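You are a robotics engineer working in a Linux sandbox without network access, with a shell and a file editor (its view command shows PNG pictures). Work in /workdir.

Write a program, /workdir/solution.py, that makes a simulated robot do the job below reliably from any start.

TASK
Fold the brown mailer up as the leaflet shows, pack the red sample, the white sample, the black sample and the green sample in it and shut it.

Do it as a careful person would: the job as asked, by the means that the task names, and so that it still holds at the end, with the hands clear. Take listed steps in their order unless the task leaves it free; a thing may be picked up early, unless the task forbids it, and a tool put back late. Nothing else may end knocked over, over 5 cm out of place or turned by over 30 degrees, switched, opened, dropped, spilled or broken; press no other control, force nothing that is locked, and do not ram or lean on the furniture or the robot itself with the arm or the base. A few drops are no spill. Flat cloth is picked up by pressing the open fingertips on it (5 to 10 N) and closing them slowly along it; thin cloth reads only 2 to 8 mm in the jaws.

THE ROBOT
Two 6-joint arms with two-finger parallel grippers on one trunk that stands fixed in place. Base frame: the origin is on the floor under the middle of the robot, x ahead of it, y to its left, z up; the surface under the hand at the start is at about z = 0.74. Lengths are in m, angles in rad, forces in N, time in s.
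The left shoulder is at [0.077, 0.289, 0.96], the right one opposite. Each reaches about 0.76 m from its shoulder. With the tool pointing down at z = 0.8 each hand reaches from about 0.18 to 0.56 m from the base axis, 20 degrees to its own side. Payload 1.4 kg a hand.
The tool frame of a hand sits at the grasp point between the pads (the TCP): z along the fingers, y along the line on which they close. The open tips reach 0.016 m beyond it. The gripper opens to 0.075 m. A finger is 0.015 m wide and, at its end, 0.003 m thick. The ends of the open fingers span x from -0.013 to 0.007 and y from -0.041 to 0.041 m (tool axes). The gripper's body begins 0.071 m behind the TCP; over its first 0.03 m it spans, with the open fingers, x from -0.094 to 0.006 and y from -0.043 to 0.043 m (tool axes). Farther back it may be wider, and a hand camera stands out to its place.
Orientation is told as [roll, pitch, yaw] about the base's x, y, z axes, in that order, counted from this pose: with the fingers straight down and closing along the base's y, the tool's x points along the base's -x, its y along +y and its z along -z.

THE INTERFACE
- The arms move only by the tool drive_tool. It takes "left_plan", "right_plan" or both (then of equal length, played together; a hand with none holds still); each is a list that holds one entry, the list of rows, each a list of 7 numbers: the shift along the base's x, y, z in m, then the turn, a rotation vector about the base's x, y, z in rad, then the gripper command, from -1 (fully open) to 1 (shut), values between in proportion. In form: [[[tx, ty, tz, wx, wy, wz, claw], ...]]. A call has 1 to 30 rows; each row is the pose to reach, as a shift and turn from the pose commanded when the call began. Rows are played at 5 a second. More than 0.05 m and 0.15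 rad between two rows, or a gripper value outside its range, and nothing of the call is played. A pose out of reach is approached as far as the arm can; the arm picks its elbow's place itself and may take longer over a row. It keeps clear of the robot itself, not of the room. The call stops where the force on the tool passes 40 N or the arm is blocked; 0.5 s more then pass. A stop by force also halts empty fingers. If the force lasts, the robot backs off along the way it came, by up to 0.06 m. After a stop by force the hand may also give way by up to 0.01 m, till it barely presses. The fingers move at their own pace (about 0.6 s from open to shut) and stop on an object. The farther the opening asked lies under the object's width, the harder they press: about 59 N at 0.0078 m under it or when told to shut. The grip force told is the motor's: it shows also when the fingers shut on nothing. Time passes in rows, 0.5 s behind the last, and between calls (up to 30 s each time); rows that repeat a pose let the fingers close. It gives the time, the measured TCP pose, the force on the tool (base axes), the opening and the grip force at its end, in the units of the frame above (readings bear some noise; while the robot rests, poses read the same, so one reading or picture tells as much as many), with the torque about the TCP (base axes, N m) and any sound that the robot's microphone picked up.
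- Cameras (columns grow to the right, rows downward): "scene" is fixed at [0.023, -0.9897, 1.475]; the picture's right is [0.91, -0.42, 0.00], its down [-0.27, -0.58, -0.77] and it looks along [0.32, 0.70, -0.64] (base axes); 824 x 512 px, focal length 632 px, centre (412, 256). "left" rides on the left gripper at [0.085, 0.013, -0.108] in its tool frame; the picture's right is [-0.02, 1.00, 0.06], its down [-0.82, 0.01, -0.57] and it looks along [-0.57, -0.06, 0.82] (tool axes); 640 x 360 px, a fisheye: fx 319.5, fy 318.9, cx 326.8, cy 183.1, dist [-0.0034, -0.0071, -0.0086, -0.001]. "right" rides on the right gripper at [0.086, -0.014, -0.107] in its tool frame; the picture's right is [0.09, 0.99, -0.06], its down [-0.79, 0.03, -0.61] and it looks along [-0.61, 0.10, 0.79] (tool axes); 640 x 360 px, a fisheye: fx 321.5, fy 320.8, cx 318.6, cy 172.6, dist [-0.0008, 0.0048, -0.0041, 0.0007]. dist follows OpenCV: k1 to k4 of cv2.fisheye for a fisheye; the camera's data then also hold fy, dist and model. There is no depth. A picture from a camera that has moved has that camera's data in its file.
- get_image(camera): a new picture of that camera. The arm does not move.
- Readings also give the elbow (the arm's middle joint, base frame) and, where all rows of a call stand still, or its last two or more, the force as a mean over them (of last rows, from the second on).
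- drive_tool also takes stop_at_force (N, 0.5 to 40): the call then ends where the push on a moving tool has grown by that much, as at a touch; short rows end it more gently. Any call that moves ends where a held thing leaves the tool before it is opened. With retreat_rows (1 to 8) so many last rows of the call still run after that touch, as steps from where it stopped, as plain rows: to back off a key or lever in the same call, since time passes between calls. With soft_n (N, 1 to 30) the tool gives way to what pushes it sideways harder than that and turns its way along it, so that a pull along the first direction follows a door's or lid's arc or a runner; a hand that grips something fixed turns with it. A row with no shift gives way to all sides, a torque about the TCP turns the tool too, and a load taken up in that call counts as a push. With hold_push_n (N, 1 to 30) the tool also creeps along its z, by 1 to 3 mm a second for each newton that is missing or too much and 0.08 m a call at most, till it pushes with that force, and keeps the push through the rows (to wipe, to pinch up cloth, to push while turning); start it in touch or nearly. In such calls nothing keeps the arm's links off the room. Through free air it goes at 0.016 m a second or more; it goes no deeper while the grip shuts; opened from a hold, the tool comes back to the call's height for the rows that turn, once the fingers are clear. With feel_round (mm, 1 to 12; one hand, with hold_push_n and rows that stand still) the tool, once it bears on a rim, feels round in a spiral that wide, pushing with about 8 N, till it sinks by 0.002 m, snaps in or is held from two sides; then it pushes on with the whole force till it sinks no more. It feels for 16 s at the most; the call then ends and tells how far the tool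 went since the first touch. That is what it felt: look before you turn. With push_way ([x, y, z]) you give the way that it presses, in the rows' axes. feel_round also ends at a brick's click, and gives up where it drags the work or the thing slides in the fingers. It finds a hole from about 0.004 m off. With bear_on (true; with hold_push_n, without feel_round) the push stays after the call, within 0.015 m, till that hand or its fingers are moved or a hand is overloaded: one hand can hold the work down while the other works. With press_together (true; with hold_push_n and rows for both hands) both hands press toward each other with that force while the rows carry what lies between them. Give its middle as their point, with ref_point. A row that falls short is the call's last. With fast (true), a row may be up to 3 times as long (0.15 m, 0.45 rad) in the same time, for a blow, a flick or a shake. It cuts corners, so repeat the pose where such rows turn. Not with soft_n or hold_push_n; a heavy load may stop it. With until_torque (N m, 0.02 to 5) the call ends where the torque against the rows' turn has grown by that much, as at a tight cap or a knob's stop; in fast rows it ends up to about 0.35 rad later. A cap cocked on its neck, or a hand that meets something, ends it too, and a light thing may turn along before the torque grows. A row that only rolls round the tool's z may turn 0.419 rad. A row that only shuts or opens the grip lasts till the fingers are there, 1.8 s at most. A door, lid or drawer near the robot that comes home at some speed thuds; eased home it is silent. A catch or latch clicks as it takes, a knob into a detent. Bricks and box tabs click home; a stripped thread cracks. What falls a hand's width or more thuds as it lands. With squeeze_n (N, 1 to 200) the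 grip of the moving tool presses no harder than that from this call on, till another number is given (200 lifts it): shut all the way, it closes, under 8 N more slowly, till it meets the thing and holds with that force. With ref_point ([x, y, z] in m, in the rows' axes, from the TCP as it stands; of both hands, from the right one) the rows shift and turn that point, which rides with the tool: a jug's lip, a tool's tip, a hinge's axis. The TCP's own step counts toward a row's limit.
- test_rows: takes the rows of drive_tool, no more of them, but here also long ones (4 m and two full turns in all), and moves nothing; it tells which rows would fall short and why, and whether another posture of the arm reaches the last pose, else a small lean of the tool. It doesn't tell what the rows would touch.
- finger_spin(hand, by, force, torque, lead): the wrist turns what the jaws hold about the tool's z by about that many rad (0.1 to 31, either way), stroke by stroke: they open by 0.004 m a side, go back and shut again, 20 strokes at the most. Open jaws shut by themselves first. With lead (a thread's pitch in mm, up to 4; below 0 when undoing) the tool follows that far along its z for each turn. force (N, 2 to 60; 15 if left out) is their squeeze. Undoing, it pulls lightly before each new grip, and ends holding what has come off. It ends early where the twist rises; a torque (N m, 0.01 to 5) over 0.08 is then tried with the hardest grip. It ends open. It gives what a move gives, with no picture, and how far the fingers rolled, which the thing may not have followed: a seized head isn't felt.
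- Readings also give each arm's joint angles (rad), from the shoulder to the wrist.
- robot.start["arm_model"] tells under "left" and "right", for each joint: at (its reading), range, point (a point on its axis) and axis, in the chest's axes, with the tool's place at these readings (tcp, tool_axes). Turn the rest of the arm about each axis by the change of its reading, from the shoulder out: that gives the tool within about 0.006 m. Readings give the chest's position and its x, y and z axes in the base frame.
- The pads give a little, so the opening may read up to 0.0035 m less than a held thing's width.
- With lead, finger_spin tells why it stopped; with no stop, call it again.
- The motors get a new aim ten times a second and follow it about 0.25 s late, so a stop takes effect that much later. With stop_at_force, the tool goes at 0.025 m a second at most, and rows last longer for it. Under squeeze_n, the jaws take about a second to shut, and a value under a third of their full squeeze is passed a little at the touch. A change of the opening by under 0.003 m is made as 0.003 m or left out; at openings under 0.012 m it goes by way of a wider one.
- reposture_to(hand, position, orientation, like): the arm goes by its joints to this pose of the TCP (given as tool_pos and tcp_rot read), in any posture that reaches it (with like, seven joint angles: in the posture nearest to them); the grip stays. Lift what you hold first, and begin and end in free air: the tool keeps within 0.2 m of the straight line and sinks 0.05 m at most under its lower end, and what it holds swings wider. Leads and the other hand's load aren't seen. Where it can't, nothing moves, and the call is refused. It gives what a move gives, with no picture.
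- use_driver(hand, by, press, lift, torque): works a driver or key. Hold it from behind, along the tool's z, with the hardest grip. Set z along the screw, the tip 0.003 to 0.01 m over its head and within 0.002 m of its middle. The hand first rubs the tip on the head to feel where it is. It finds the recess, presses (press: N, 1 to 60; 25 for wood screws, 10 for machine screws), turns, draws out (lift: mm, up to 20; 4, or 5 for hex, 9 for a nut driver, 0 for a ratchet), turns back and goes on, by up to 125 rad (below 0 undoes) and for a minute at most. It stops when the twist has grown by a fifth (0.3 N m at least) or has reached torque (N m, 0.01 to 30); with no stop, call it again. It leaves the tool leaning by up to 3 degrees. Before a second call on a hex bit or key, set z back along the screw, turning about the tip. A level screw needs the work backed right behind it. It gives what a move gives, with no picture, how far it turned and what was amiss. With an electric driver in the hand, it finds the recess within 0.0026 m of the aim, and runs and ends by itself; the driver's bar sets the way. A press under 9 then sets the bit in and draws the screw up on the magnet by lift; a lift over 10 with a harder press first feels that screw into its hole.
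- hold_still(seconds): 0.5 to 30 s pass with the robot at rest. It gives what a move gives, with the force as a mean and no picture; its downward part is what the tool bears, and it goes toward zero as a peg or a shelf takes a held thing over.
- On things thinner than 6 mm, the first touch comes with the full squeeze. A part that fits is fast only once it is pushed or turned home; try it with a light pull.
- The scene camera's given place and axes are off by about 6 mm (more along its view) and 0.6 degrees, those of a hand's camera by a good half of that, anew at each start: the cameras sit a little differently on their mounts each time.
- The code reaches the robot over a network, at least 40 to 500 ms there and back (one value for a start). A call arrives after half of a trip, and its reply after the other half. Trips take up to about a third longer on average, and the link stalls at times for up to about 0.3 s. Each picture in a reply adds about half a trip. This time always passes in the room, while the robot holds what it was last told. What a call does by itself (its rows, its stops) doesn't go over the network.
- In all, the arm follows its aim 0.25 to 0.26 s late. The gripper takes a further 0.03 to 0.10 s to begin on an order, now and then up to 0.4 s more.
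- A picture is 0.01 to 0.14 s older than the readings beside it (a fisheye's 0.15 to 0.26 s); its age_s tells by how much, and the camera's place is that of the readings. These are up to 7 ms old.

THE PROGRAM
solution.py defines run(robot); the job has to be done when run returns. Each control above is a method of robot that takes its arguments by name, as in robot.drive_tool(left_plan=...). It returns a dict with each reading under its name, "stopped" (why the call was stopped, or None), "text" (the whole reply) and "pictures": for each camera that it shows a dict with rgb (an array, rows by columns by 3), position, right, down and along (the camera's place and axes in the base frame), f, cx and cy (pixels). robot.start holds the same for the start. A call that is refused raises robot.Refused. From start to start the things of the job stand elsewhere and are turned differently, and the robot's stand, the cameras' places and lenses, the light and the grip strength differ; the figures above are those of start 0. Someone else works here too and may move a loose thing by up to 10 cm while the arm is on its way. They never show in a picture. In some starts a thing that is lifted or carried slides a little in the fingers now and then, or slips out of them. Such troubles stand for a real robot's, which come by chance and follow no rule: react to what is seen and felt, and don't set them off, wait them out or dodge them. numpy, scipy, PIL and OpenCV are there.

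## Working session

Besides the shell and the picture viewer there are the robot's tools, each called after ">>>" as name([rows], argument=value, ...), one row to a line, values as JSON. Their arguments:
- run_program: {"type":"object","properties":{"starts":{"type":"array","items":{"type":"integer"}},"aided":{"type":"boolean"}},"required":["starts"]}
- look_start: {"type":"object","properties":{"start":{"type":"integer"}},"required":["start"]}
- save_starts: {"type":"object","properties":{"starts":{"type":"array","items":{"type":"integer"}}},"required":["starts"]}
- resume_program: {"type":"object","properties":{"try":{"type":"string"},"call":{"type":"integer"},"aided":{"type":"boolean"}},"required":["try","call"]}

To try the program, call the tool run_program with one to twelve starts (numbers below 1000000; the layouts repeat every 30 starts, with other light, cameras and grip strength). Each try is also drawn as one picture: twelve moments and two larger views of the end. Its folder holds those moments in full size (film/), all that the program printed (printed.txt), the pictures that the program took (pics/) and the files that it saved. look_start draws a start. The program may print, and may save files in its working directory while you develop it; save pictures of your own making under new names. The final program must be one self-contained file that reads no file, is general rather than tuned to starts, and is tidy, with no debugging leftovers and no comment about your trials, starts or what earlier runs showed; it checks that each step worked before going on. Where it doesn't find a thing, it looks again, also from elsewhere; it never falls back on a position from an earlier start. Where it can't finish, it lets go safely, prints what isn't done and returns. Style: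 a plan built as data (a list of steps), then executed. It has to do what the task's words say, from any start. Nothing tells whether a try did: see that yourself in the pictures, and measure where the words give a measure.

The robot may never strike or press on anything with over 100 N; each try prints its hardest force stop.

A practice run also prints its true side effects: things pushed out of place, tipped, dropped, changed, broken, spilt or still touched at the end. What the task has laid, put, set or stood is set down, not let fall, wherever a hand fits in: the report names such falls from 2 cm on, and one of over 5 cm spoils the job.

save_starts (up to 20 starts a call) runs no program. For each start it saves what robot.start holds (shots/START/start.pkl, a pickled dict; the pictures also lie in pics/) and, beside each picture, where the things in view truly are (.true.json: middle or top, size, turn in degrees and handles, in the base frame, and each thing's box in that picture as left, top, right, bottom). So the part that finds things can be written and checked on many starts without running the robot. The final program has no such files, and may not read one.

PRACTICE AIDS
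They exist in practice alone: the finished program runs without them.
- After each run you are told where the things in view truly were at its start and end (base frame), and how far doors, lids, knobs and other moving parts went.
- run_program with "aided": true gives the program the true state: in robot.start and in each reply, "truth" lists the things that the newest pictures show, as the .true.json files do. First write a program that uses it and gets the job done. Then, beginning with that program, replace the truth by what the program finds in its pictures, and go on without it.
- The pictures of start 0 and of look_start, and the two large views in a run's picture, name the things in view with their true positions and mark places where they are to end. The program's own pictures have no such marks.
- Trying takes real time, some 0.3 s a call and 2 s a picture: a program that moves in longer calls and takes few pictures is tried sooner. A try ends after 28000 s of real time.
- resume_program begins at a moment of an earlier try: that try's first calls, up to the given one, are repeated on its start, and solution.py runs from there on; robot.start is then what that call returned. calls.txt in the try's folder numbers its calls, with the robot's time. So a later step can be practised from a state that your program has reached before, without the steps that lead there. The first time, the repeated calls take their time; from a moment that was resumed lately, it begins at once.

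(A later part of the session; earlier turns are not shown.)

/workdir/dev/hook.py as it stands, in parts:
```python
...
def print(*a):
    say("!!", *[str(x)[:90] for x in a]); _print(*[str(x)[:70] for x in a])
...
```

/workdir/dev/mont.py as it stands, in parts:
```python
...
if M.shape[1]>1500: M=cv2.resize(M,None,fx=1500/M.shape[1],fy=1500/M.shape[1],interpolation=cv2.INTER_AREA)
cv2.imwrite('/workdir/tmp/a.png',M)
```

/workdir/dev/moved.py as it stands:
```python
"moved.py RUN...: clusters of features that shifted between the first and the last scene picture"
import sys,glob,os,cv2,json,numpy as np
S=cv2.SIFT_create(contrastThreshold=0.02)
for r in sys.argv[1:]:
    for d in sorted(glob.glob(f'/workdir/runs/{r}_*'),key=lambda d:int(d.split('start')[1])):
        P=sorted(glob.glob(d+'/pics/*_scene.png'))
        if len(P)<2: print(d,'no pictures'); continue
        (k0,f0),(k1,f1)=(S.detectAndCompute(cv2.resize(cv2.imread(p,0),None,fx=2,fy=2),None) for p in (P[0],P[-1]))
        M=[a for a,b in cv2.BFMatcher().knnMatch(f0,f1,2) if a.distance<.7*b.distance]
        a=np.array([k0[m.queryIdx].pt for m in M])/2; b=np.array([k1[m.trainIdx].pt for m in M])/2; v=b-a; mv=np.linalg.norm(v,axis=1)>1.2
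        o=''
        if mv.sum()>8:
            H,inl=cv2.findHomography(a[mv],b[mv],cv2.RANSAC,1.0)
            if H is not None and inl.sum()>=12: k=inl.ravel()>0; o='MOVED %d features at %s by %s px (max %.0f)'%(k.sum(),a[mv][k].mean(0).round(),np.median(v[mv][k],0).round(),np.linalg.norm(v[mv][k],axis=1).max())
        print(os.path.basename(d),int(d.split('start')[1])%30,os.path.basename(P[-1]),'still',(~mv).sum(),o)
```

```bash
cd /workdir && python dev/moved.py 107; cat > dev/verify.py <<'EOF'
"verify.py RUN: for each start, the box before the lid is shut (left hand camera) and at the end (scene)"
import sys,glob,os,cv2,numpy as np
tiles=[]
for d in sorted(glob.glob(f'/workdir/runs/{sys.argv[1]}_*'),key=lambda d:int(d.split('start')[1])):
    L=sorted(glob.glob(d+'/pics/*_scene.png')); 
    n=int(os.path.basename(L[-2])[:3])
    a=cv2.imread(d+'/pics/%03d_left.png'%(n-2)); b=cv2.imread(d+'/pics/%03d_right.png'%(n-1))
    e=cv2.imread(L[-1])
    t=np.hstack([cv2.resize(a[0:260,260:560],(210,182)),cv2.resize(b[0:260,80:380],(210,182)),cv2.resize(e[100:400,230:600],(224,182))])
    cv2.putText(t,d.split('start')[1],(4,18),0,.6,(0,255,255),2); tiles.append(t)
while len(tiles)%3: tiles.append(0*tiles[0])
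cv2.imwrite('/workdir/tmp/a.png',np.vstack([np.hstack(tiles[i:i+3]) for i in range(0,len(tiles),3)]))
EOF
python dev/verify.py 107
```

```text
107_start168 18 427_scene.png still 1980 
107_start169 19 399_scene.png still 2137 MOVED 12 features at [407. 267.] by [-2. -2.] px (max 5)
107_start170 20 400_scene.png still 1131 
107_start172 22 394_scene.png still 1215 
107_start173 23 387_scene.png still 840 
107_start174 24 407_scene.png still 1851 MOVED 15 features at [235. 329.] by [-2.  4.] px (max 9)
107_start175 25 424_scene.png still 1756 MOVED 16 features at [258. 251.] by [-4.  2.] px (max 63)
107_start176 26 332_scene.png still 1043 MOVED 16 features at [ 70. 215.] by [-10.   1.] px (max 20)
107_start177 27 422_scene.png still 1616 
107_start178 28 423_scene.png still 1890 
107_start179 29 383_scene.png still 2097 
107_start180 0 354_scene.png still 1776 
```

View /workdir/tmp/a.png

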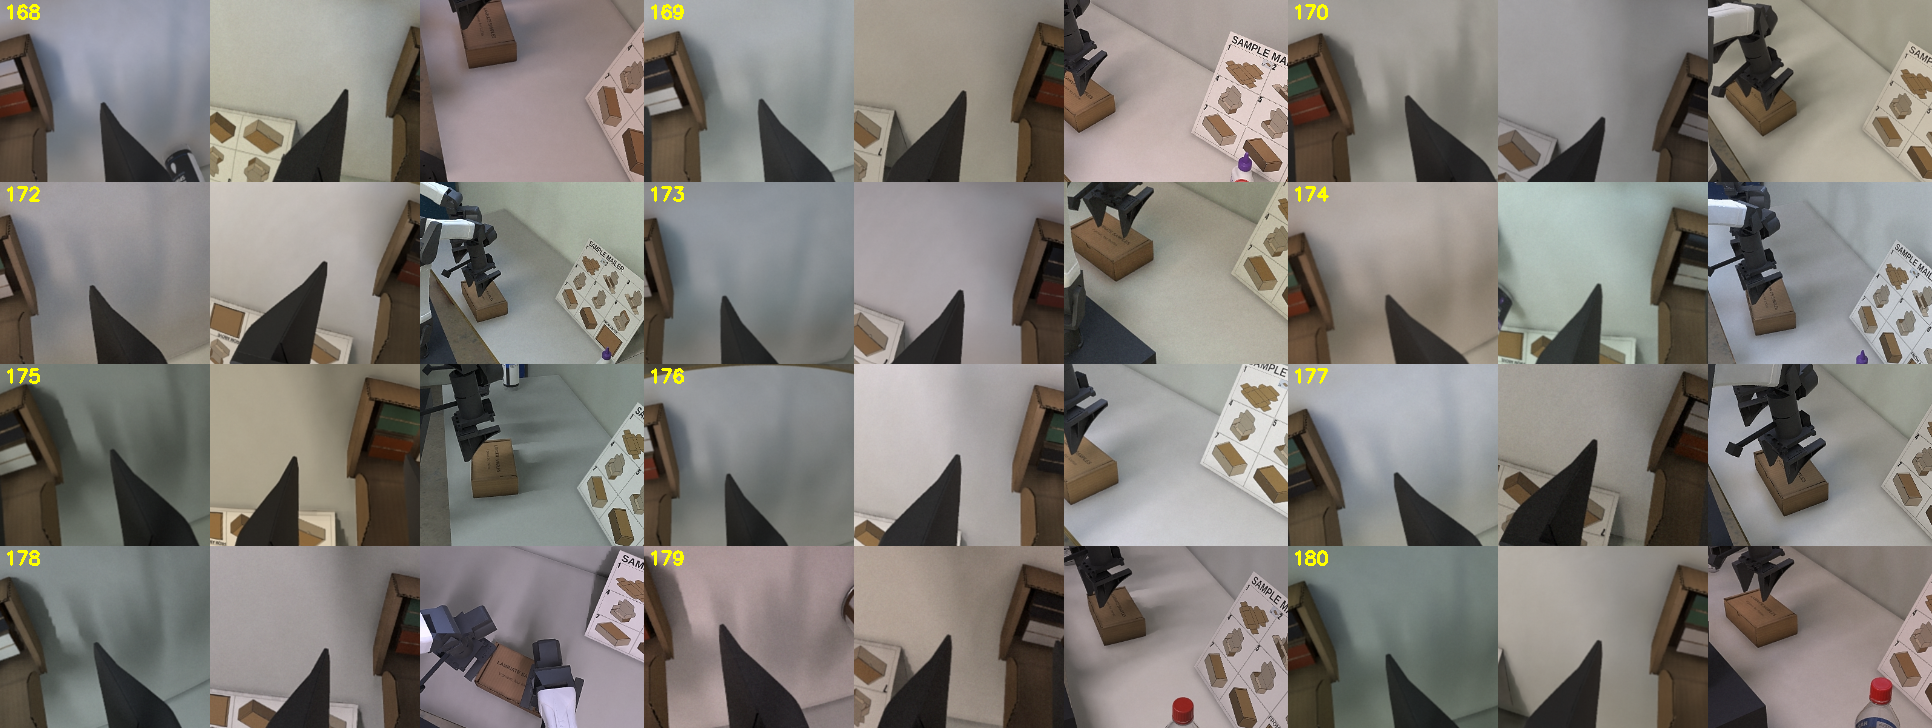

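```bash
cd /workdir && cat > dev/verify.py <<'EOF'
"verify.py RUN: for each start, the box before the lid is shut (both hand cameras) and at the end (left)"
import sys,glob,os,cv2,numpy as np
tiles=[]
def g(a): return np.uint8(255*(a/255.)**.6)
for d in sorted(glob.glob(f'/workdir/runs/{sys.argv[1]}_*'),key=lambda d:int(d.split('start')[1])):
    L=sorted(glob.glob(d+'/pics/*_scene.png'))
    n=int(os.path.basename(L[-2])[:3]); m=int(os.path.basename(L[-1])[:3])
    a=cv2.imread(d+'/pics/%03d_left.png'%(n-2)); b=cv2.imread(d+'/pics/%03d_right.png'%(n-1)); e=cv2.imread(d+'/pics/%03d_left.png'%(m-2))
    if a is None or b is None or e is None: print(d,'other ending'); continue
    t=g(np.hstack([a[0:200,110:330],b[0:200,320:540],cv2.resize(e[0:220,100:340],(200,200))]))
    cv2.putText(t,d.split('start')[1],(4,18),0,.6,(0,255,255),2); tiles.append(t)
while len(tiles)%3: tiles.append(0*tiles[0])
cv2.imwrite('/workdir/tmp/a.png',np.vstack([np.hstack(tiles[i:i+3]) for i in range(0,len(tiles),3)]))
EOF
python dev/verify.py 107
```

```text
/workdir/runs/107_start169 other ending[ WARN:0@0.049] global loadsave.cpp:275 findDecoder imread_('/workdir/runs/107_start169/pics/397_left.png'): can't open/read file: check file path/integrity
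```

View /workdir/tmp/a.png

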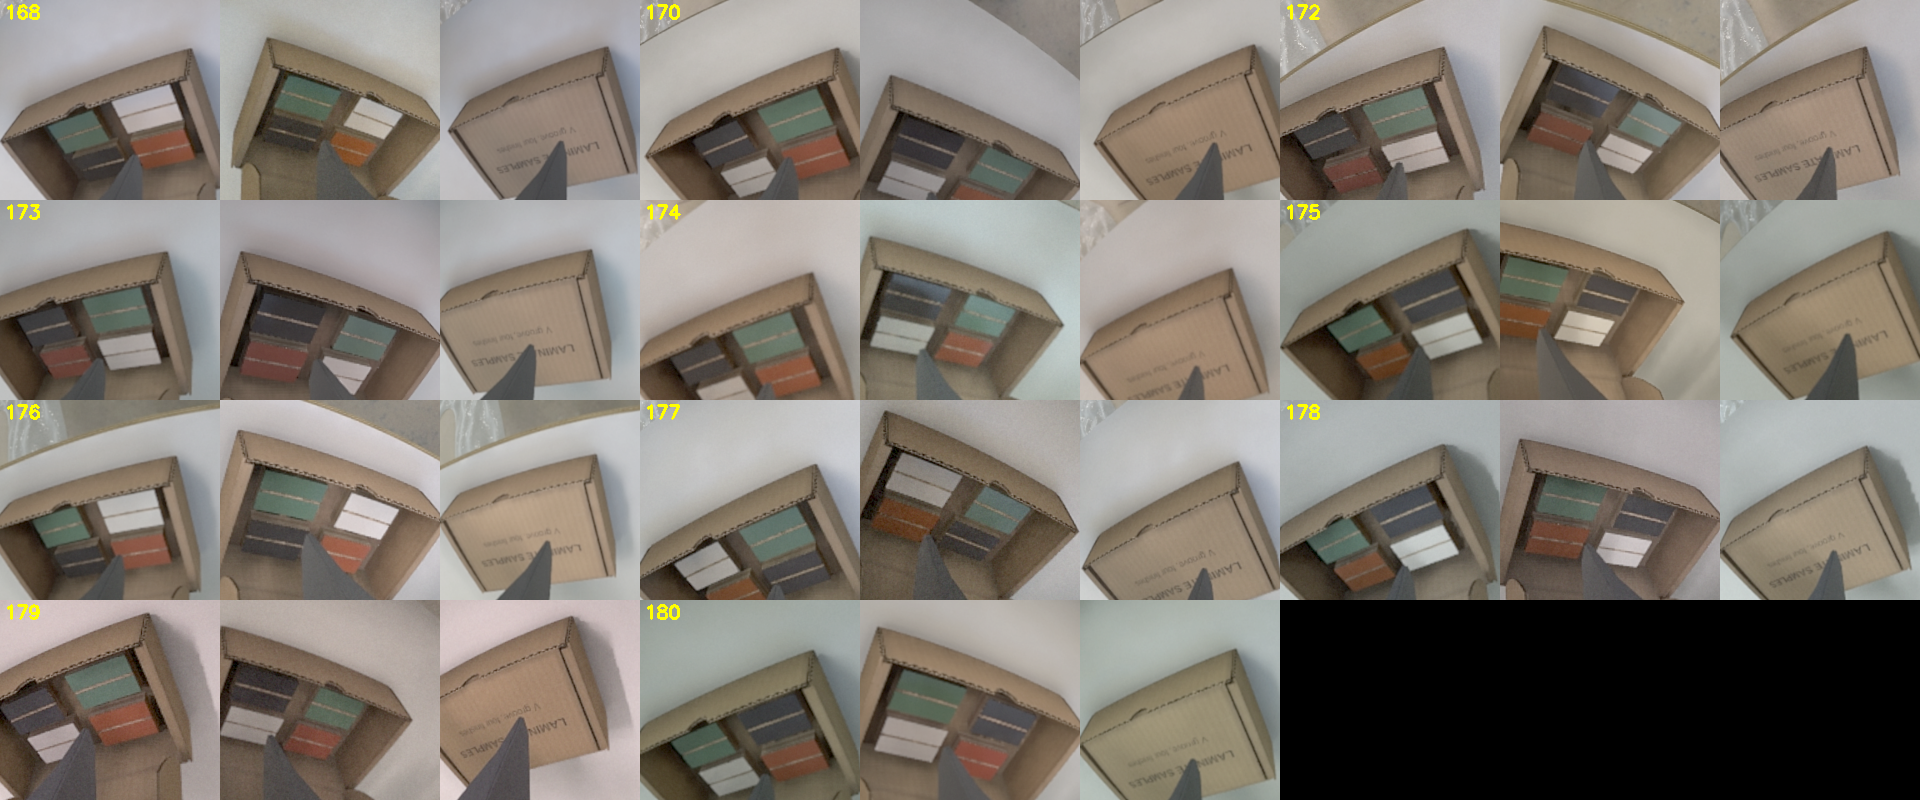

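```bash
cd /workdir && ls runs/107_start169/pics | grep png | tail -8; cat > dev/verify.py <<'EOF'
"verify.py RUN[_startS]: for each start, the box before the lid is shut (both hand cameras) and at the end (left)"
import sys,glob,os,cv2,numpy as np
tiles=[]
def g(a): return np.uint8(255*(a/255.)**.6)
for d in sorted(glob.glob(f'/workdir/runs/{sys.argv[1]}*'),key=lambda d:int(d.split('start')[1])):
    L,R=(sorted(glob.glob(d+f'/pics/*_{c}.png')) for c in ('left','right'))
    a,b,e=(cv2.imread(p) for p in (L[-2],R[-2],L[-1]))
    t=g(np.hstack([a[0:200,110:330],b[0:200,320:540],cv2.resize(e[0:220,100:340],(200,200))]))
    cv2.putText(t,d.split('start')[1],(4,18),0,.6,(0,255,255),2); tiles.append(t)
while len(tiles)%3 and len(tiles)>1: tiles.append(0*tiles[0])
cv2.imwrite('/workdir/tmp/a.png',np.vstack([np.hstack(tiles[i:i+3]) for i in range(0,len(tiles),3)]))
EOF
python dev/verify.py 107_start169
```

```text
358_right.png
359_scene.png
381_left.png
382_right.png
383_scene.png
396_left.png
397_right.png
399_scene.png
```

View /workdir/tmp/a.png

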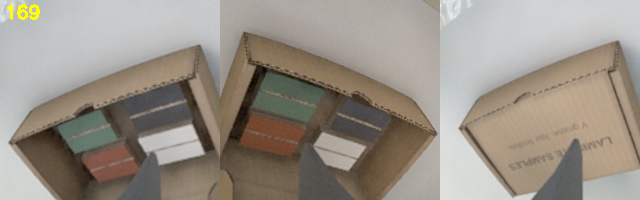

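View /workdir/runs/107_start177/film.png

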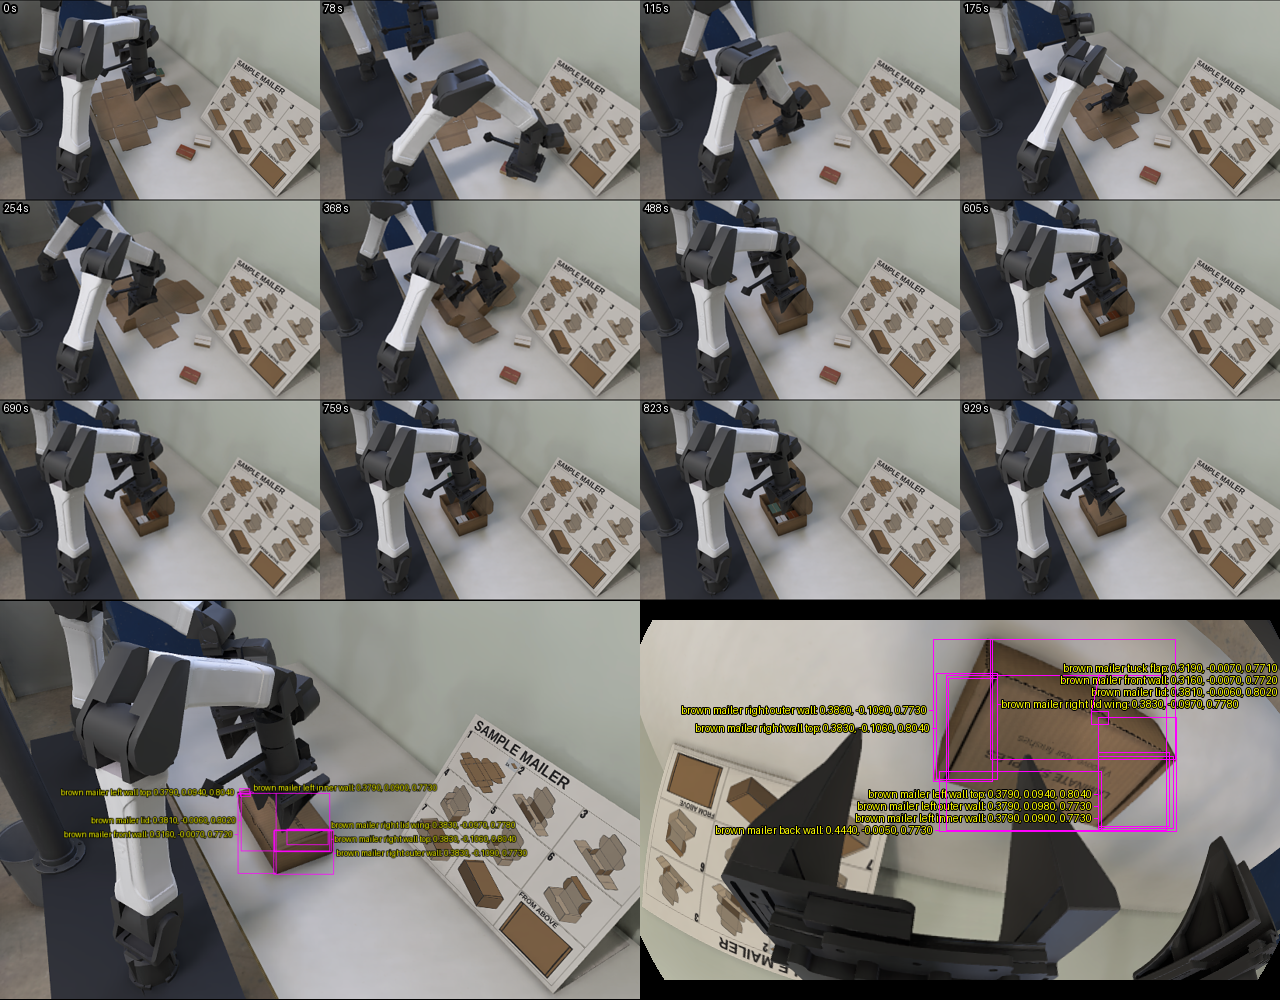

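```bash
cd /workdir && cp solution.py tmp/solution_107.py && grep -n "reposture" runs/107_start177/calls.txt; echo; for s in 168 170 174 175; do echo $s $(grep "reposture" runs/107_start$s/calls.txt | awk '{print $1"@"$2}'); done
dev/build
```

```text
1:1 0.9 s reposture_to
2:2 2.0 s reposture_to
170:170 453.9 s reposture_to
171:171 454.9 s reposture_to
253:253 623.6 s reposture_to
254:254 624.7 s reposture_to
304:304 737.8 s reposture_to
305:305 738.9 s reposture_to

168 1@0.8 2@1.6 293@600.5 294@601.3
170 1@1.0 2@2.1 244@618.3 245@619.4
174 1@0.9 2@1.9 28@74.1 29@75.0
175 1@0.9 2@1.8 283@633.3 284@634.3
```

>>> run_program(starts=[181,182,183,184,185,186,187,188,189,190,191,192], aided=true)

```text
start 181: the program ran to its end; ended at 964 s after 395 calls; force stops 0; side effects: none; picture: runs/108_start181/film.png
truly, at the start (base frame, m): brown mailer middle [0.304, 0.044, 0.739], turned -83.0 degrees; red sample middle [0.472, -0.157, 0.746], turned 152.0 degrees; brown mailer inside top [0.308, 0.044, 0.74], turned -83.0 degrees; white sample middle [0.412, -0.257, 0.746], turned 75.0 degrees; black sample middle [0.478, 0.32, 0.746], turned 55.0 degrees; green sample middle [0.326, 0.365, 0.746], turned -145.0 degrees; brown mailer left back ear middle [0.383, 0.182, 0.739], turned to 0.0 degrees (shut 90.0, open 0.0); brown mailer left wall top middle [0.284, 0.212, 0.739], turned to 0.0 degrees (shut 90.0, open 0.0); brown mailer left outer wall middle [0.288, 0.178, 0.739], turned to 0.0 degrees (shut 90.0, open 0.0); brown mailer left inner wall middle [0.28, 0.246, 0.739], turned to 0.0 degrees (shut 90.0, open 0.0); brown mailer right front ear middle [0.225, -0.095, 0.739], turned to -0.0 degrees (shut 90.0, open 0.0);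 brown mailer right outer wall middle [0.32, -0.09, 0.739], turned to 0.0 degrees (shut 90.0, open 0.0); brown mailer left lid wing middle [0.48, 0.181, 0.739], turned to 0.0 degrees (shut 90.0, open 0.0); brown mailer left front ear middle [0.195, 0.16, 0.739], turned to -0.0 degrees (shut 90.0, open 0.0); brown mailer right wall top middle [0.324, -0.125, 0.739], turned to 0.0 degrees (shut 90.0, open 0.0); brown mailer front wall middle [0.209, 0.033, 0.739], turned to 0.0 degrees (shut 90.0, open 0.0)
truly, at the end (base frame, m): brown mailer left wall top middle [0.379, 0.1, 0.802], turned to 89.2 degrees (shut 90.0, open 0.0); brown mailer right wall top middle [0.383, -0.101, 0.802], turned to 87.7 degrees (shut 90.0, open 0.0); brown mailer left lid wing middle [0.379, 0.09, 0.776], turned to 92.5 degrees (shut 90.0, open 0.0); brown mailer right lid wing middle [0.383, -0.092, 0.776], turned to 92.4 degrees (shut 90.0, open 0.0); brown mailer left outer wall middle [0.379, 0.103, 0.77], turned to 89.6 degrees (shut 90.0, open 0.0); brown mailer left inner wall middle [0.379, 0.096, 0.771], turned to 90.1 degrees (shut 90.0, open 0.0); brown mailer right outer wall middle [0.383, -0.104, 0.77], turned to 89.6 degrees (shut 90.0, open 0.0); brown mailer right inner wall middle [0.383, -0.097, 0.771], turned to 91.6 degrees (shut 90.0, open 0.0); brown mailer lid middle [0.382, -0.001, 0.799], turned to 90.9 degrees (shut 90.0, open 0.0); brown mailer front wall middle [0.317, -0.002, 0.77], turned to 89.2 degrees (shut 90.0, open 0.0); brown mailer tuck flap middle [0.32, -0.002, 0.769], turned to 88.7 degrees (shut 90.0, open 0.0); brown mailer back wall middle [0.445, 0.001, 0.77], turned to 91.2 degrees (shut 90.0, open 0.0); leaflet middle [0.681, -0.316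, 0.87], turned -88.0 degrees; white spirit bottle middle [0.462, -0.54, 0.86], turned -41.0 degrees
truly, parts that move: brown mailer left back ear turns from 90 (shut) to 0 (open) degrees: 0 at the start, 0 to 90.6 on the way, 89.6 at the end; brown mailer left wall top turns from 90 (shut) to 0 (open) degrees: 0 at the start, 0 to 98 on the way, 89.2 at the end; brown mailer left outer wall turns from 90 (shut) to 0 (open) degrees: 0 at the start, 0 to 90.4 on the way, 89.6 at the end; brown mailer left inner wall turns from 90 (shut) to 0 (open) degrees: 0 at the start, 0 to 106 on the way, 90.1 at the end; brown mailer right front ear turns from 90 (shut) to 0 (open) degrees: -0 at the start, -0 to 90.9 on the way, 89.6 at the end; brown mailer right outer wall turns from 90 (shut) to 0 (open) degrees: 0 at the start, 0 to 90.1 on the way, 89.6 at the end; brown mailer left lid wing turns from 90 (shut) to 0 (open) degrees: 0 at the start, 0 to 172 on the way, 92.5 at the end; brown mailer left front ear turns from 90 (shut) to 0 (open) degrees: -0 at the start, -0 to 92.5 on the way, 89.6 at the end
move samples out of the way: the white sample is not in the fingers
fold the right back ear: it does not look done
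The mailer is folded, packed and shut.

start 182: the program ran to its end; ended at 780 s after 360 calls; force stops 0; side effects: none; picture: runs/108_start182/film.png
truly, at the start (base frame, m): brown mailer middle [0.415, 0.1, 0.742], turned -85.0 degrees; red sample middle [0.375, -0.302, 0.75], turned -40.0 degrees; brown mailer inside top [0.419, 0.101, 0.744], turned -85.0 degrees; white sample middle [0.49, -0.236, 0.75], turned -1.0 degrees; black sample middle [0.283, 0.386, 0.75], turned -99.0 degrees; green sample middle [0.414, 0.385, 0.75], turned 59.0 degrees; brown mailer left front ear middle [0.311, 0.221, 0.742], turned to -0.0 degrees (shut 90.0, open 0.0); brown mailer left outer wall middle [0.404, 0.235, 0.742], turned to 0.0 degrees (shut 90.0, open 0.0); brown mailer left wall top middle [0.402, 0.27, 0.742], turned to 0.0 degrees (shut 90.0, open 0.0); brown mailer left inner wall middle [0.399, 0.304, 0.742], turned to 0.0 degrees (shut 90.0, open 0.0); brown mailer front wall middle [0.32, 0.093, 0.742], turned to 0.0 degrees (shut 90.0, open 0.0); brown mailer right front ear middle [0.331, -0.035, 0.742], turned to -0.0 degrees (shut 90.0, open 0.0); brown mailer left back ear middle [0.499, 0.236, 0.742], turned to 0.0 degrees (shut 90.0, open 0.0); brown mailer right outer wall middle [0.426, -0.034, 0.742], turned to 0.0 degrees (shut 90.0, open 0.0); brown mailer right wall top middle [0.428, -0.069, 0.742], turned to 0.0 degrees (shut 90.0, open 0.0); brown mailer right inner wall middle [0.431, -0.103, 0.742], turned to 0.0 degrees (shut 90.0, open 0.0)
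truly, at the end (base frame, m): brown mailer left wall top middle [0.382, 0.101, 0.805], turned to 89.0 degrees (shut 90.0, open 0.0); brown mailer right wall top middle [0.383, -0.1, 0.806], turned to 88.5 degrees (shut 90.0, open 0.0); brown mailer left lid wing middle [0.382, 0.092, 0.78], turned to 92.0 degrees (shut 90.0, open 0.0); brown mailer right lid wing middle [0.383, -0.091, 0.78], turned to 91.8 degrees (shut 90.0, open 0.0); brown mailer left outer wall middle [0.382, 0.104, 0.774], turned to 89.6 degrees (shut 90.0, open 0.0); brown mailer right outer wall middle [0.383, -0.103, 0.774], turned to 89.6 degrees (shut 90.0, open 0.0); brown mailer left inner wall middle [0.382, 0.097, 0.775], turned to 90.3 degrees (shut 90.0, open 0.0); brown mailer right inner wall middle [0.383, -0.096, 0.775], turned to 90.9 degrees (shut 90.0, open 0.0); brown mailer lid middle [0.383, 0.0, 0.803], turned to 90.9 degrees (shut 90.0, open 0.0); brown mailer front wall middle [0.318, 0.0, 0.774], turned to 89.2 degrees (shut 90.0, open 0.0); brown mailer tuck flap middle [0.321, 0.0, 0.773], turned to 88.7 degrees (shut 90.0, open 0.0); brown mailer back wall middle [0.446, 0.001, 0.774], turned to 91.2 degrees (shut 90.0, open 0.0); glue bottle middle [0.551, -0.409, 0.828], turned -95.0 degrees
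truly, parts that move: brown mailer left front ear turns from 90 (shut) to 0 (open) degrees: -0 at the start, -0 to 91.4 on the way, 89.6 at the end; brown mailer left outer wall turns from 90 (shut) to 0 (open) degrees: 0 at the start, 0 to 90.4 on the way, 89.6 at the end; brown mailer left wall top turns from 90 (shut) to 0 (open) degrees: 0 at the start, 0 to 97.9 on the way, 89 at the end; brown mailer left inner wall turns from 90 (shut) to 0 (open) degrees: 0 at the start, 0 to 109.8 on the way, 90.3 at the end; brown mailer front wall turns from 90 (shut) to 0 (open) degrees: 0 at the start, 0 to 92.1 on the way, 89.2 at the end; brown mailer right front ear turns from 90 (shut) to 0 (open) degrees: -0 at the start, -0 to 91 on the way, 89.6 at the end; brown mailer left back ear turns from 90 (shut) to 0 (open) degrees: 0 at the start, 0 to 90.7 on the way, 89.6 at the end; brown mailer right outer wall turns from 90 (shut) to 0 (open) degrees: 0 at the start, 0 to 90.4 on the way, 89.6 at the end
pack the green sample: the green sample is not in the fingers
The mailer is folded, packed and shut.

start 183: the program ran to its end; ended at 891 s after 387 calls; force stops 0; side effects: none; picture: runs/108_start183/film.png
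truly, at the start (base frame, m): brown mailer middle [0.397, -0.002, 0.733], turned -102.0 degrees; red sample middle [0.539, -0.301, 0.74], turned -39.0 degrees; brown mailer inside top [0.401, -0.002, 0.734], turned -102.0 degrees; white sample middle [0.499, 0.277, 0.74], turned -39.0 degrees; black sample middle [0.399, 0.39, 0.74], turned -125.0 degrees; green sample middle [0.45, -0.414, 0.74], turned 31.0 degrees; white spirit bottle middle [0.367, -0.601, 0.855], turned 37.0 degrees; brown mailer left front ear middle [0.333, 0.144, 0.733], turned to -0.0 degrees (shut 90.0, open 0.0); brown mailer front wall middle [0.304, 0.019, 0.733], turned to 0.0 degrees (shut 90.0, open 0.0); brown mailer left outer wall middle [0.426, 0.13, 0.733], turned to 0.0 degrees (shut 90.0, open 0.0); brown mailer left wall top middle [0.434, 0.164, 0.733], turned to 0.0 degrees (shut 90.0, open 0.0); brown mailer left inner wall middle [0.441, 0.198, 0.733], turned to 0.0 degrees (shut 90.0, open 0.0); brown mailer left back ear middle [0.517, 0.104, 0.733], turned to 0.0 degrees (shut 90.0, open 0.0); brown mailer back wall middle [0.491, -0.022, 0.733], turned to -0.0 degrees (shut 90.0, open 0.0); brown mailer right front ear middle [0.278, -0.107, 0.733], turned to -0.0 degrees (shut 90.0, open 0.0); brown mailer right outer wall middle [0.369, -0.134, 0.733], turned to 0.0 degrees (shut 90.0, open 0.0)
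truly, at the end (base frame, m): brown mailer left wall top middle [0.383, 0.1, 0.796], turned to 87.5 degrees (shut 90.0, open 0.0); brown mailer right wall top middle [0.383, -0.1, 0.796], turned to 90.3 degrees (shut 90.0, open 0.0); brown mailer left lid wing middle [0.383, 0.091, 0.77], turned to 92.5 degrees (shut 90.0, open 0.0); brown mailer right lid wing middle [0.383, -0.091, 0.77], turned to 92.1 degrees (shut 90.0, open 0.0); brown mailer left outer wall middle [0.383, 0.104, 0.765], turned to 89.6 degrees (shut 90.0, open 0.0); brown mailer left inner wall middle [0.383, 0.096, 0.765], turned to 91.8 degrees (shut 90.0, open 0.0); brown mailer right outer wall middle [0.383, -0.104, 0.765], turned to 89.6 degrees (shut 90.0, open 0.0); brown mailer right inner wall middle [0.383, -0.096, 0.765], turned to 89.0 degrees (shut 90.0, open 0.0); brown mailer lid middle [0.383, 0.0, 0.794], turned to 90.9 degrees (shut 90.0, open 0.0); brown mailer front wall middle [0.319, 0.0, 0.764], turned to 89.2 degrees (shut 90.0, open 0.0); brown mailer tuck flap middle [0.322, 0.0, 0.763], turned to 88.7 degrees (shut 90.0, open 0.0); brown mailer back wall middle [0.446, 0.0, 0.765], turned to 91.2 degrees (shut 90.0, open 0.0)
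truly, parts that move: brown mailer left front ear turns from 90 (shut) to 0 (open) degrees: -0 at the start, -0 to 96.7 on the way, 89.6 at the end; brown mailer front wall turns from 90 (shut) to 0 (open) degrees: 0 at the start, 0 to 91.9 on the way, 89.2 at the end; brown mailer left outer wall turns from 90 (shut) to 0 (open) degrees: 0 at the start, 0 to 90.4 on the way, 89.6 at the end; brown mailer left wall top turns from 90 (shut) to 0 (open) degrees: 0 at the start, 0 to 97.9 on the way, 87.5 at the end; brown mailer left inner wall turns from 90 (shut) to 0 (open) degrees: 0 at the start, 0 to 110.1 on the way, 91.8 at the end; brown mailer left back ear turns from 90 (shut) to 0 (open) degrees: 0 at the start, 0 to 90.8 on the way, 89.6 at the end; brown mailer back wall turns from 90 (shut) to 0 (open) degrees: -0 at the start, -0 to 91.2 on the way, 91.2 at the end; brown mailer right front ear turns from 90 (shut) to 0 (open) degrees: -0 at the start, -0 to 91 on the way, 89.6 at the end
pack the red sample: the red sample is not in the fingers
pack the white sample: the white sample is not in the fingers
pack the green sample: the green sample is not in the fingers
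The mailer is folded, packed and shut.

start 184: the program ran to its end; ended at 898 s after 393 calls; force stops 0; side effects: none; picture: runs/108_start184/film.png
truly, at the start (base frame, m): brown mailer middle [0.285, 0.036, 0.732], turned -86.0 degrees; red sample middle [0.247, -0.27, 0.739], turned -11.0 degrees; brown mailer inside top [0.289, 0.037, 0.733], turned -86.0 degrees; white sample middle [0.402, -0.172, 0.739], turned -16.0 degrees; black sample middle [0.559, 0.238, 0.739], turned -161.0 degrees; green sample middle [0.372, 0.416, 0.739], turned -46.0 degrees; white spirit bottle middle [0.326, 0.594, 0.854], turned -9.0 degrees; brown mailer right back ear middle [0.387, -0.086, 0.732], turned to 0.0 degrees (shut 90.0, open 0.0); brown mailer right wall top middle [0.295, -0.133, 0.732], turned to 0.0 degrees (shut 90.0, open 0.0); brown mailer right inner wall middle [0.297, -0.167, 0.732], turned to 0.0 degrees (shut 90.0, open 0.0); brown mailer right outer wall middle [0.293, -0.098, 0.732], turned to 0.0 degrees (shut 90.0, open 0.0); brown mailer right lid wing middle [0.482, -0.067, 0.732], turned to 0.0 degrees (shut 90.0, open 0.0); brown mailer right front ear middle [0.199, -0.098, 0.732], turned to -0.0 degrees (shut 90.0, open 0.0); brown mailer back wall middle [0.38, 0.042, 0.732], turned to -0.0 degrees (shut 90.0, open 0.0); glue bottle middle [0.462, 0.535, 0.818], turned -40.0 degrees; brown mailer lid middle [0.474, 0.048, 0.732], turned to -0.0 degrees (shut 90.0, open 0.0)
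truly, at the end (base frame, m): brown mailer right wall top middle [0.384, -0.1, 0.796], turned to 79.9 degrees (shut 90.0, open 0.0); brown mailer left wall top middle [0.384, 0.1, 0.795], turned to 89.6 degrees (shut 90.0, open 0.0); brown mailer left lid wing middle [0.384, 0.091, 0.769], turned to 92.3 degrees (shut 90.0, open 0.0); brown mailer right lid wing middle [0.384, -0.091, 0.769], turned to 92.2 degrees (shut 90.0, open 0.0); brown mailer right inner wall middle [0.384, -0.097, 0.765], turned to 99.3 degrees (shut 90.0, open 0.0); brown mailer left outer wall middle [0.384, 0.103, 0.764], turned to 89.6 degrees (shut 90.0, open 0.0); brown mailer right outer wall middle [0.384, -0.104, 0.764], turned to 89.6 degrees (shut 90.0, open 0.0); brown mailer left inner wall middle [0.384, 0.096, 0.764], turned to 89.8 degrees (shut 90.0, open 0.0); brown mailer lid middle [0.384, 0.0, 0.793], turned to 90.9 degrees (shut 90.0, open 0.0); brown mailer front wall middle [0.32, 0.0, 0.763], turned to 89.2 degrees (shut 90.0, open 0.0); brown mailer tuck flap middle [0.323, 0.0, 0.762], turned to 88.7 degrees (shut 90.0, open 0.0); brown mailer back wall middle [0.447, 0.0, 0.764], turned to 91.2 degrees (shut 90.0, open 0.0); leaflet middle [0.637, -0.32, 0.863], turned -84.0 degrees
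truly, parts that move: brown mailer right back ear turns from 90 (shut) to 0 (open) degrees: 0 at the start, 0 to 90.8 on the way, 89.6 at the end; brown mailer right wall top turns from 90 (shut) to 0 (open) degrees: 0 at the start, -0.1 to 81.2 on the way, 79.9 at the end; brown mailer right inner wall turns from 90 (shut) to 0 (open) degrees: 0 at the start, 0 to 111.7 on the way, 99.3 at the end; brown mailer right outer wall turns from 90 (shut) to 0 (open) degrees: 0 at the start, 0 to 90.4 on the way, 89.6 at the end; brown mailer right lid wing turns from 90 (shut) to 0 (open) degrees: 0 at the start, 0 to 172 on the way, 92.2 at the end; brown mailer right front ear turns from 90 (shut) to 0 (open) degrees: -0 at the start, -0 to 90.9 on the way, 89.6 at the end; brown mailer back wall turns from 90 (shut) to 0 (open) degrees: -0 at the start, -0 to 91.3 on the way, 91.2 at the end; brown mailer lid turns from 90 (shut) to 0 (open) degrees: -0 at the start, -1.4 to 90.9 on the way, 90.9 at the end
move samples out of the way: the white sample is not in the fingers
The mailer is folded, packed and shut.

start 185: the program ran to its end; ended at 876 s after 376 calls; force stops 0; side effects: none; picture: runs/108_start185/film.png
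truly, at the start (base frame, m): brown mailer middle [0.434, 0.006, 0.748], turned -89.0 degrees; red sample middle [0.486, -0.273, 0.756], turned -174.0 degrees; brown mailer inside top [0.438, 0.006, 0.75], turned -89.0 degrees; white sample middle [0.35, -0.249, 0.756], turned 127.0 degrees; black sample middle [0.426, 0.309, 0.756], turned -63.0 degrees; green sample middle [0.547, 0.349, 0.756], turned 161.0 degrees; brown mailer right front ear middle [0.342, -0.124, 0.748], turned to -0.0 degrees (shut 90.0, open 0.0); brown mailer front wall middle [0.339, 0.005, 0.748], turned to 0.0 degrees (shut 90.0, open 0.0); white spirit bottle middle [0.42, 0.53, 0.87], turned 30.0 degrees; brown mailer right outer wall middle [0.436, -0.129, 0.748], turned to 0.0 degrees (shut 90.0, open 0.0); brown mailer right wall top middle [0.436, -0.164, 0.748], turned to 0.0 degrees (shut 90.0, open 0.0); brown mailer right inner wall middle [0.437, -0.198, 0.748], turned to 0.0 degrees (shut 90.0, open 0.0); brown mailer right back ear middle [0.53, -0.121, 0.748], turned to 0.0 degrees (shut 90.0, open 0.0); brown mailer left front ear middle [0.338, 0.133, 0.748], turned to -0.0 degrees (shut 90.0, open 0.0); brown mailer back wall middle [0.53, 0.008, 0.748], turned to -0.0 degrees (shut 90.0, open 0.0); brown mailer left outer wall middle [0.432, 0.141, 0.748], turned to 0.0 degrees (shut 90.0, open 0.0)
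truly, at the end (base frame, m): brown mailer right wall top middle [0.384, -0.1, 0.812], turned to 83.6 degrees (shut 90.0, open 0.0); brown mailer left wall top middle [0.385, 0.1, 0.811], turned to 89.0 degrees (shut 90.0, open 0.0); brown mailer right lid wing middle [0.384, -0.091, 0.786], turned to 92.0 degrees (shut 90.0, open 0.0); brown mailer left lid wing middle [0.385, 0.091, 0.786], turned to 92.3 degrees (shut 90.0, open 0.0); brown mailer right outer wall middle [0.384, -0.104, 0.78], turned to 89.6 degrees (shut 90.0, open 0.0); brown mailer right inner wall middle [0.384, -0.096, 0.781], turned to 95.7 degrees (shut 90.0, open 0.0); brown mailer left outer wall middle [0.385, 0.103, 0.78], turned to 89.6 degrees (shut 90.0, open 0.0); brown mailer left inner wall middle [0.385, 0.096, 0.781], turned to 90.4 degrees (shut 90.0, open 0.0); brown mailer lid middle [0.385, 0.0, 0.809], turned to 90.9 degrees (shut 90.0, open 0.0); brown mailer front wall middle [0.32, 0.0, 0.78], turned to 89.2 degrees (shut 90.0, open 0.0); brown mailer tuck flap middle [0.323, 0.0, 0.779], turned to 88.7 degrees (shut 90.0, open 0.0); brown mailer back wall middle [0.448, 0.0, 0.78], turned to 91.2 degrees (shut 90.0, open 0.0); white spirit bottle middle [0.42, 0.53, 0.87], turned 30.0 degrees
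truly, parts that move: brown mailer right front ear turns from 90 (shut) to 0 (open) degrees: -0 at the start, -0 to 90.2 on the way, 89.6 at the end; brown mailer front wall turns from 90 (shut) to 0 (open) degrees: 0 at the start, 0 to 91.7 on the way, 89.2 at the end; brown mailer right outer wall turns from 90 (shut) to 0 (open) degrees: 0 at the start, 0 to 90.4 on the way, 89.6 at the end; brown mailer right wall top turns from 90 (shut) to 0 (open) degrees: 0 at the start, 0 to 83.8 on the way, 83.6 at the end; brown mailer right inner wall turns from 90 (shut) to 0 (open) degrees: 0 at the start, 0 to 110 on the way, 95.7 at the end; brown mailer right back ear turns from 90 (shut) to 0 (open) degrees: 0 at the start, 0 to 90.6 on the way, 89.6 at the end; brown mailer left front ear turns from 90 (shut) to 0 (open) degrees: -0 at the start, -0 to 94.4 on the way, 89.6 at the end; brown mailer back wall turns from 90 (shut) to 0 (open) degrees: -0 at the start, -0 to 91.2 on the way, 91.2 at the end
move samples out of the way: the white sample is not where it was seen
pack the red sample: the red sample is not in the fingers
The mailer is folded, packed and shut.

start 186: the program ran to its end; ended at 922 s after 395 calls; force stops 0; side effects: none; picture: runs/108_start186/film.png
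truly, at the start (base frame, m): brown mailer middle [0.343, -0.075, 0.74], turned -100.0 degrees; red sample middle [0.365, -0.45, 0.747], turned -106.0 degrees; brown mailer inside top [0.347, -0.075, 0.741], turned -100.0 degrees; white sample middle [0.547, 0.08, 0.747], turned -42.0 degrees; black sample middle [0.444, -0.386, 0.747], turned 100.0 degrees; green sample middle [0.435, 0.243, 0.747], turned -175.0 degrees; brown mailer right wall top middle [0.314, -0.242, 0.74], turned to 0.0 degrees (shut 90.0, open 0.0); brown mailer right inner wall middle [0.308, -0.276, 0.74], turned to 0.0 degrees (shut 90.0, open 0.0); brown mailer right outer wall middle [0.32, -0.208, 0.74], turned to 0.0 degrees (shut 90.0, open 0.0); brown mailer right front ear middle [0.228, -0.185, 0.74], turned to -0.0 degrees (shut 90.0, open 0.0); brown mailer right back ear middle [0.414, -0.217, 0.74], turned to 0.0 degrees (shut 90.0, open 0.0); brown mailer front wall middle [0.249, -0.058, 0.74], turned to 0.0 degrees (shut 90.0, open 0.0); brown mailer back wall middle [0.437, -0.091, 0.74], turned to -0.0 degrees (shut 90.0, open 0.0); brown mailer right lid wing middle [0.511, -0.221, 0.74], turned to 0.0 degrees (shut 90.0, open 0.0); brown mailer lid middle [0.53, -0.107, 0.74], turned to -0.0 degrees (shut 90.0, open 0.0); brown mailer left outer wall middle [0.366, 0.058, 0.74], turned to 0.0 degrees (shut 90.0, open 0.0)
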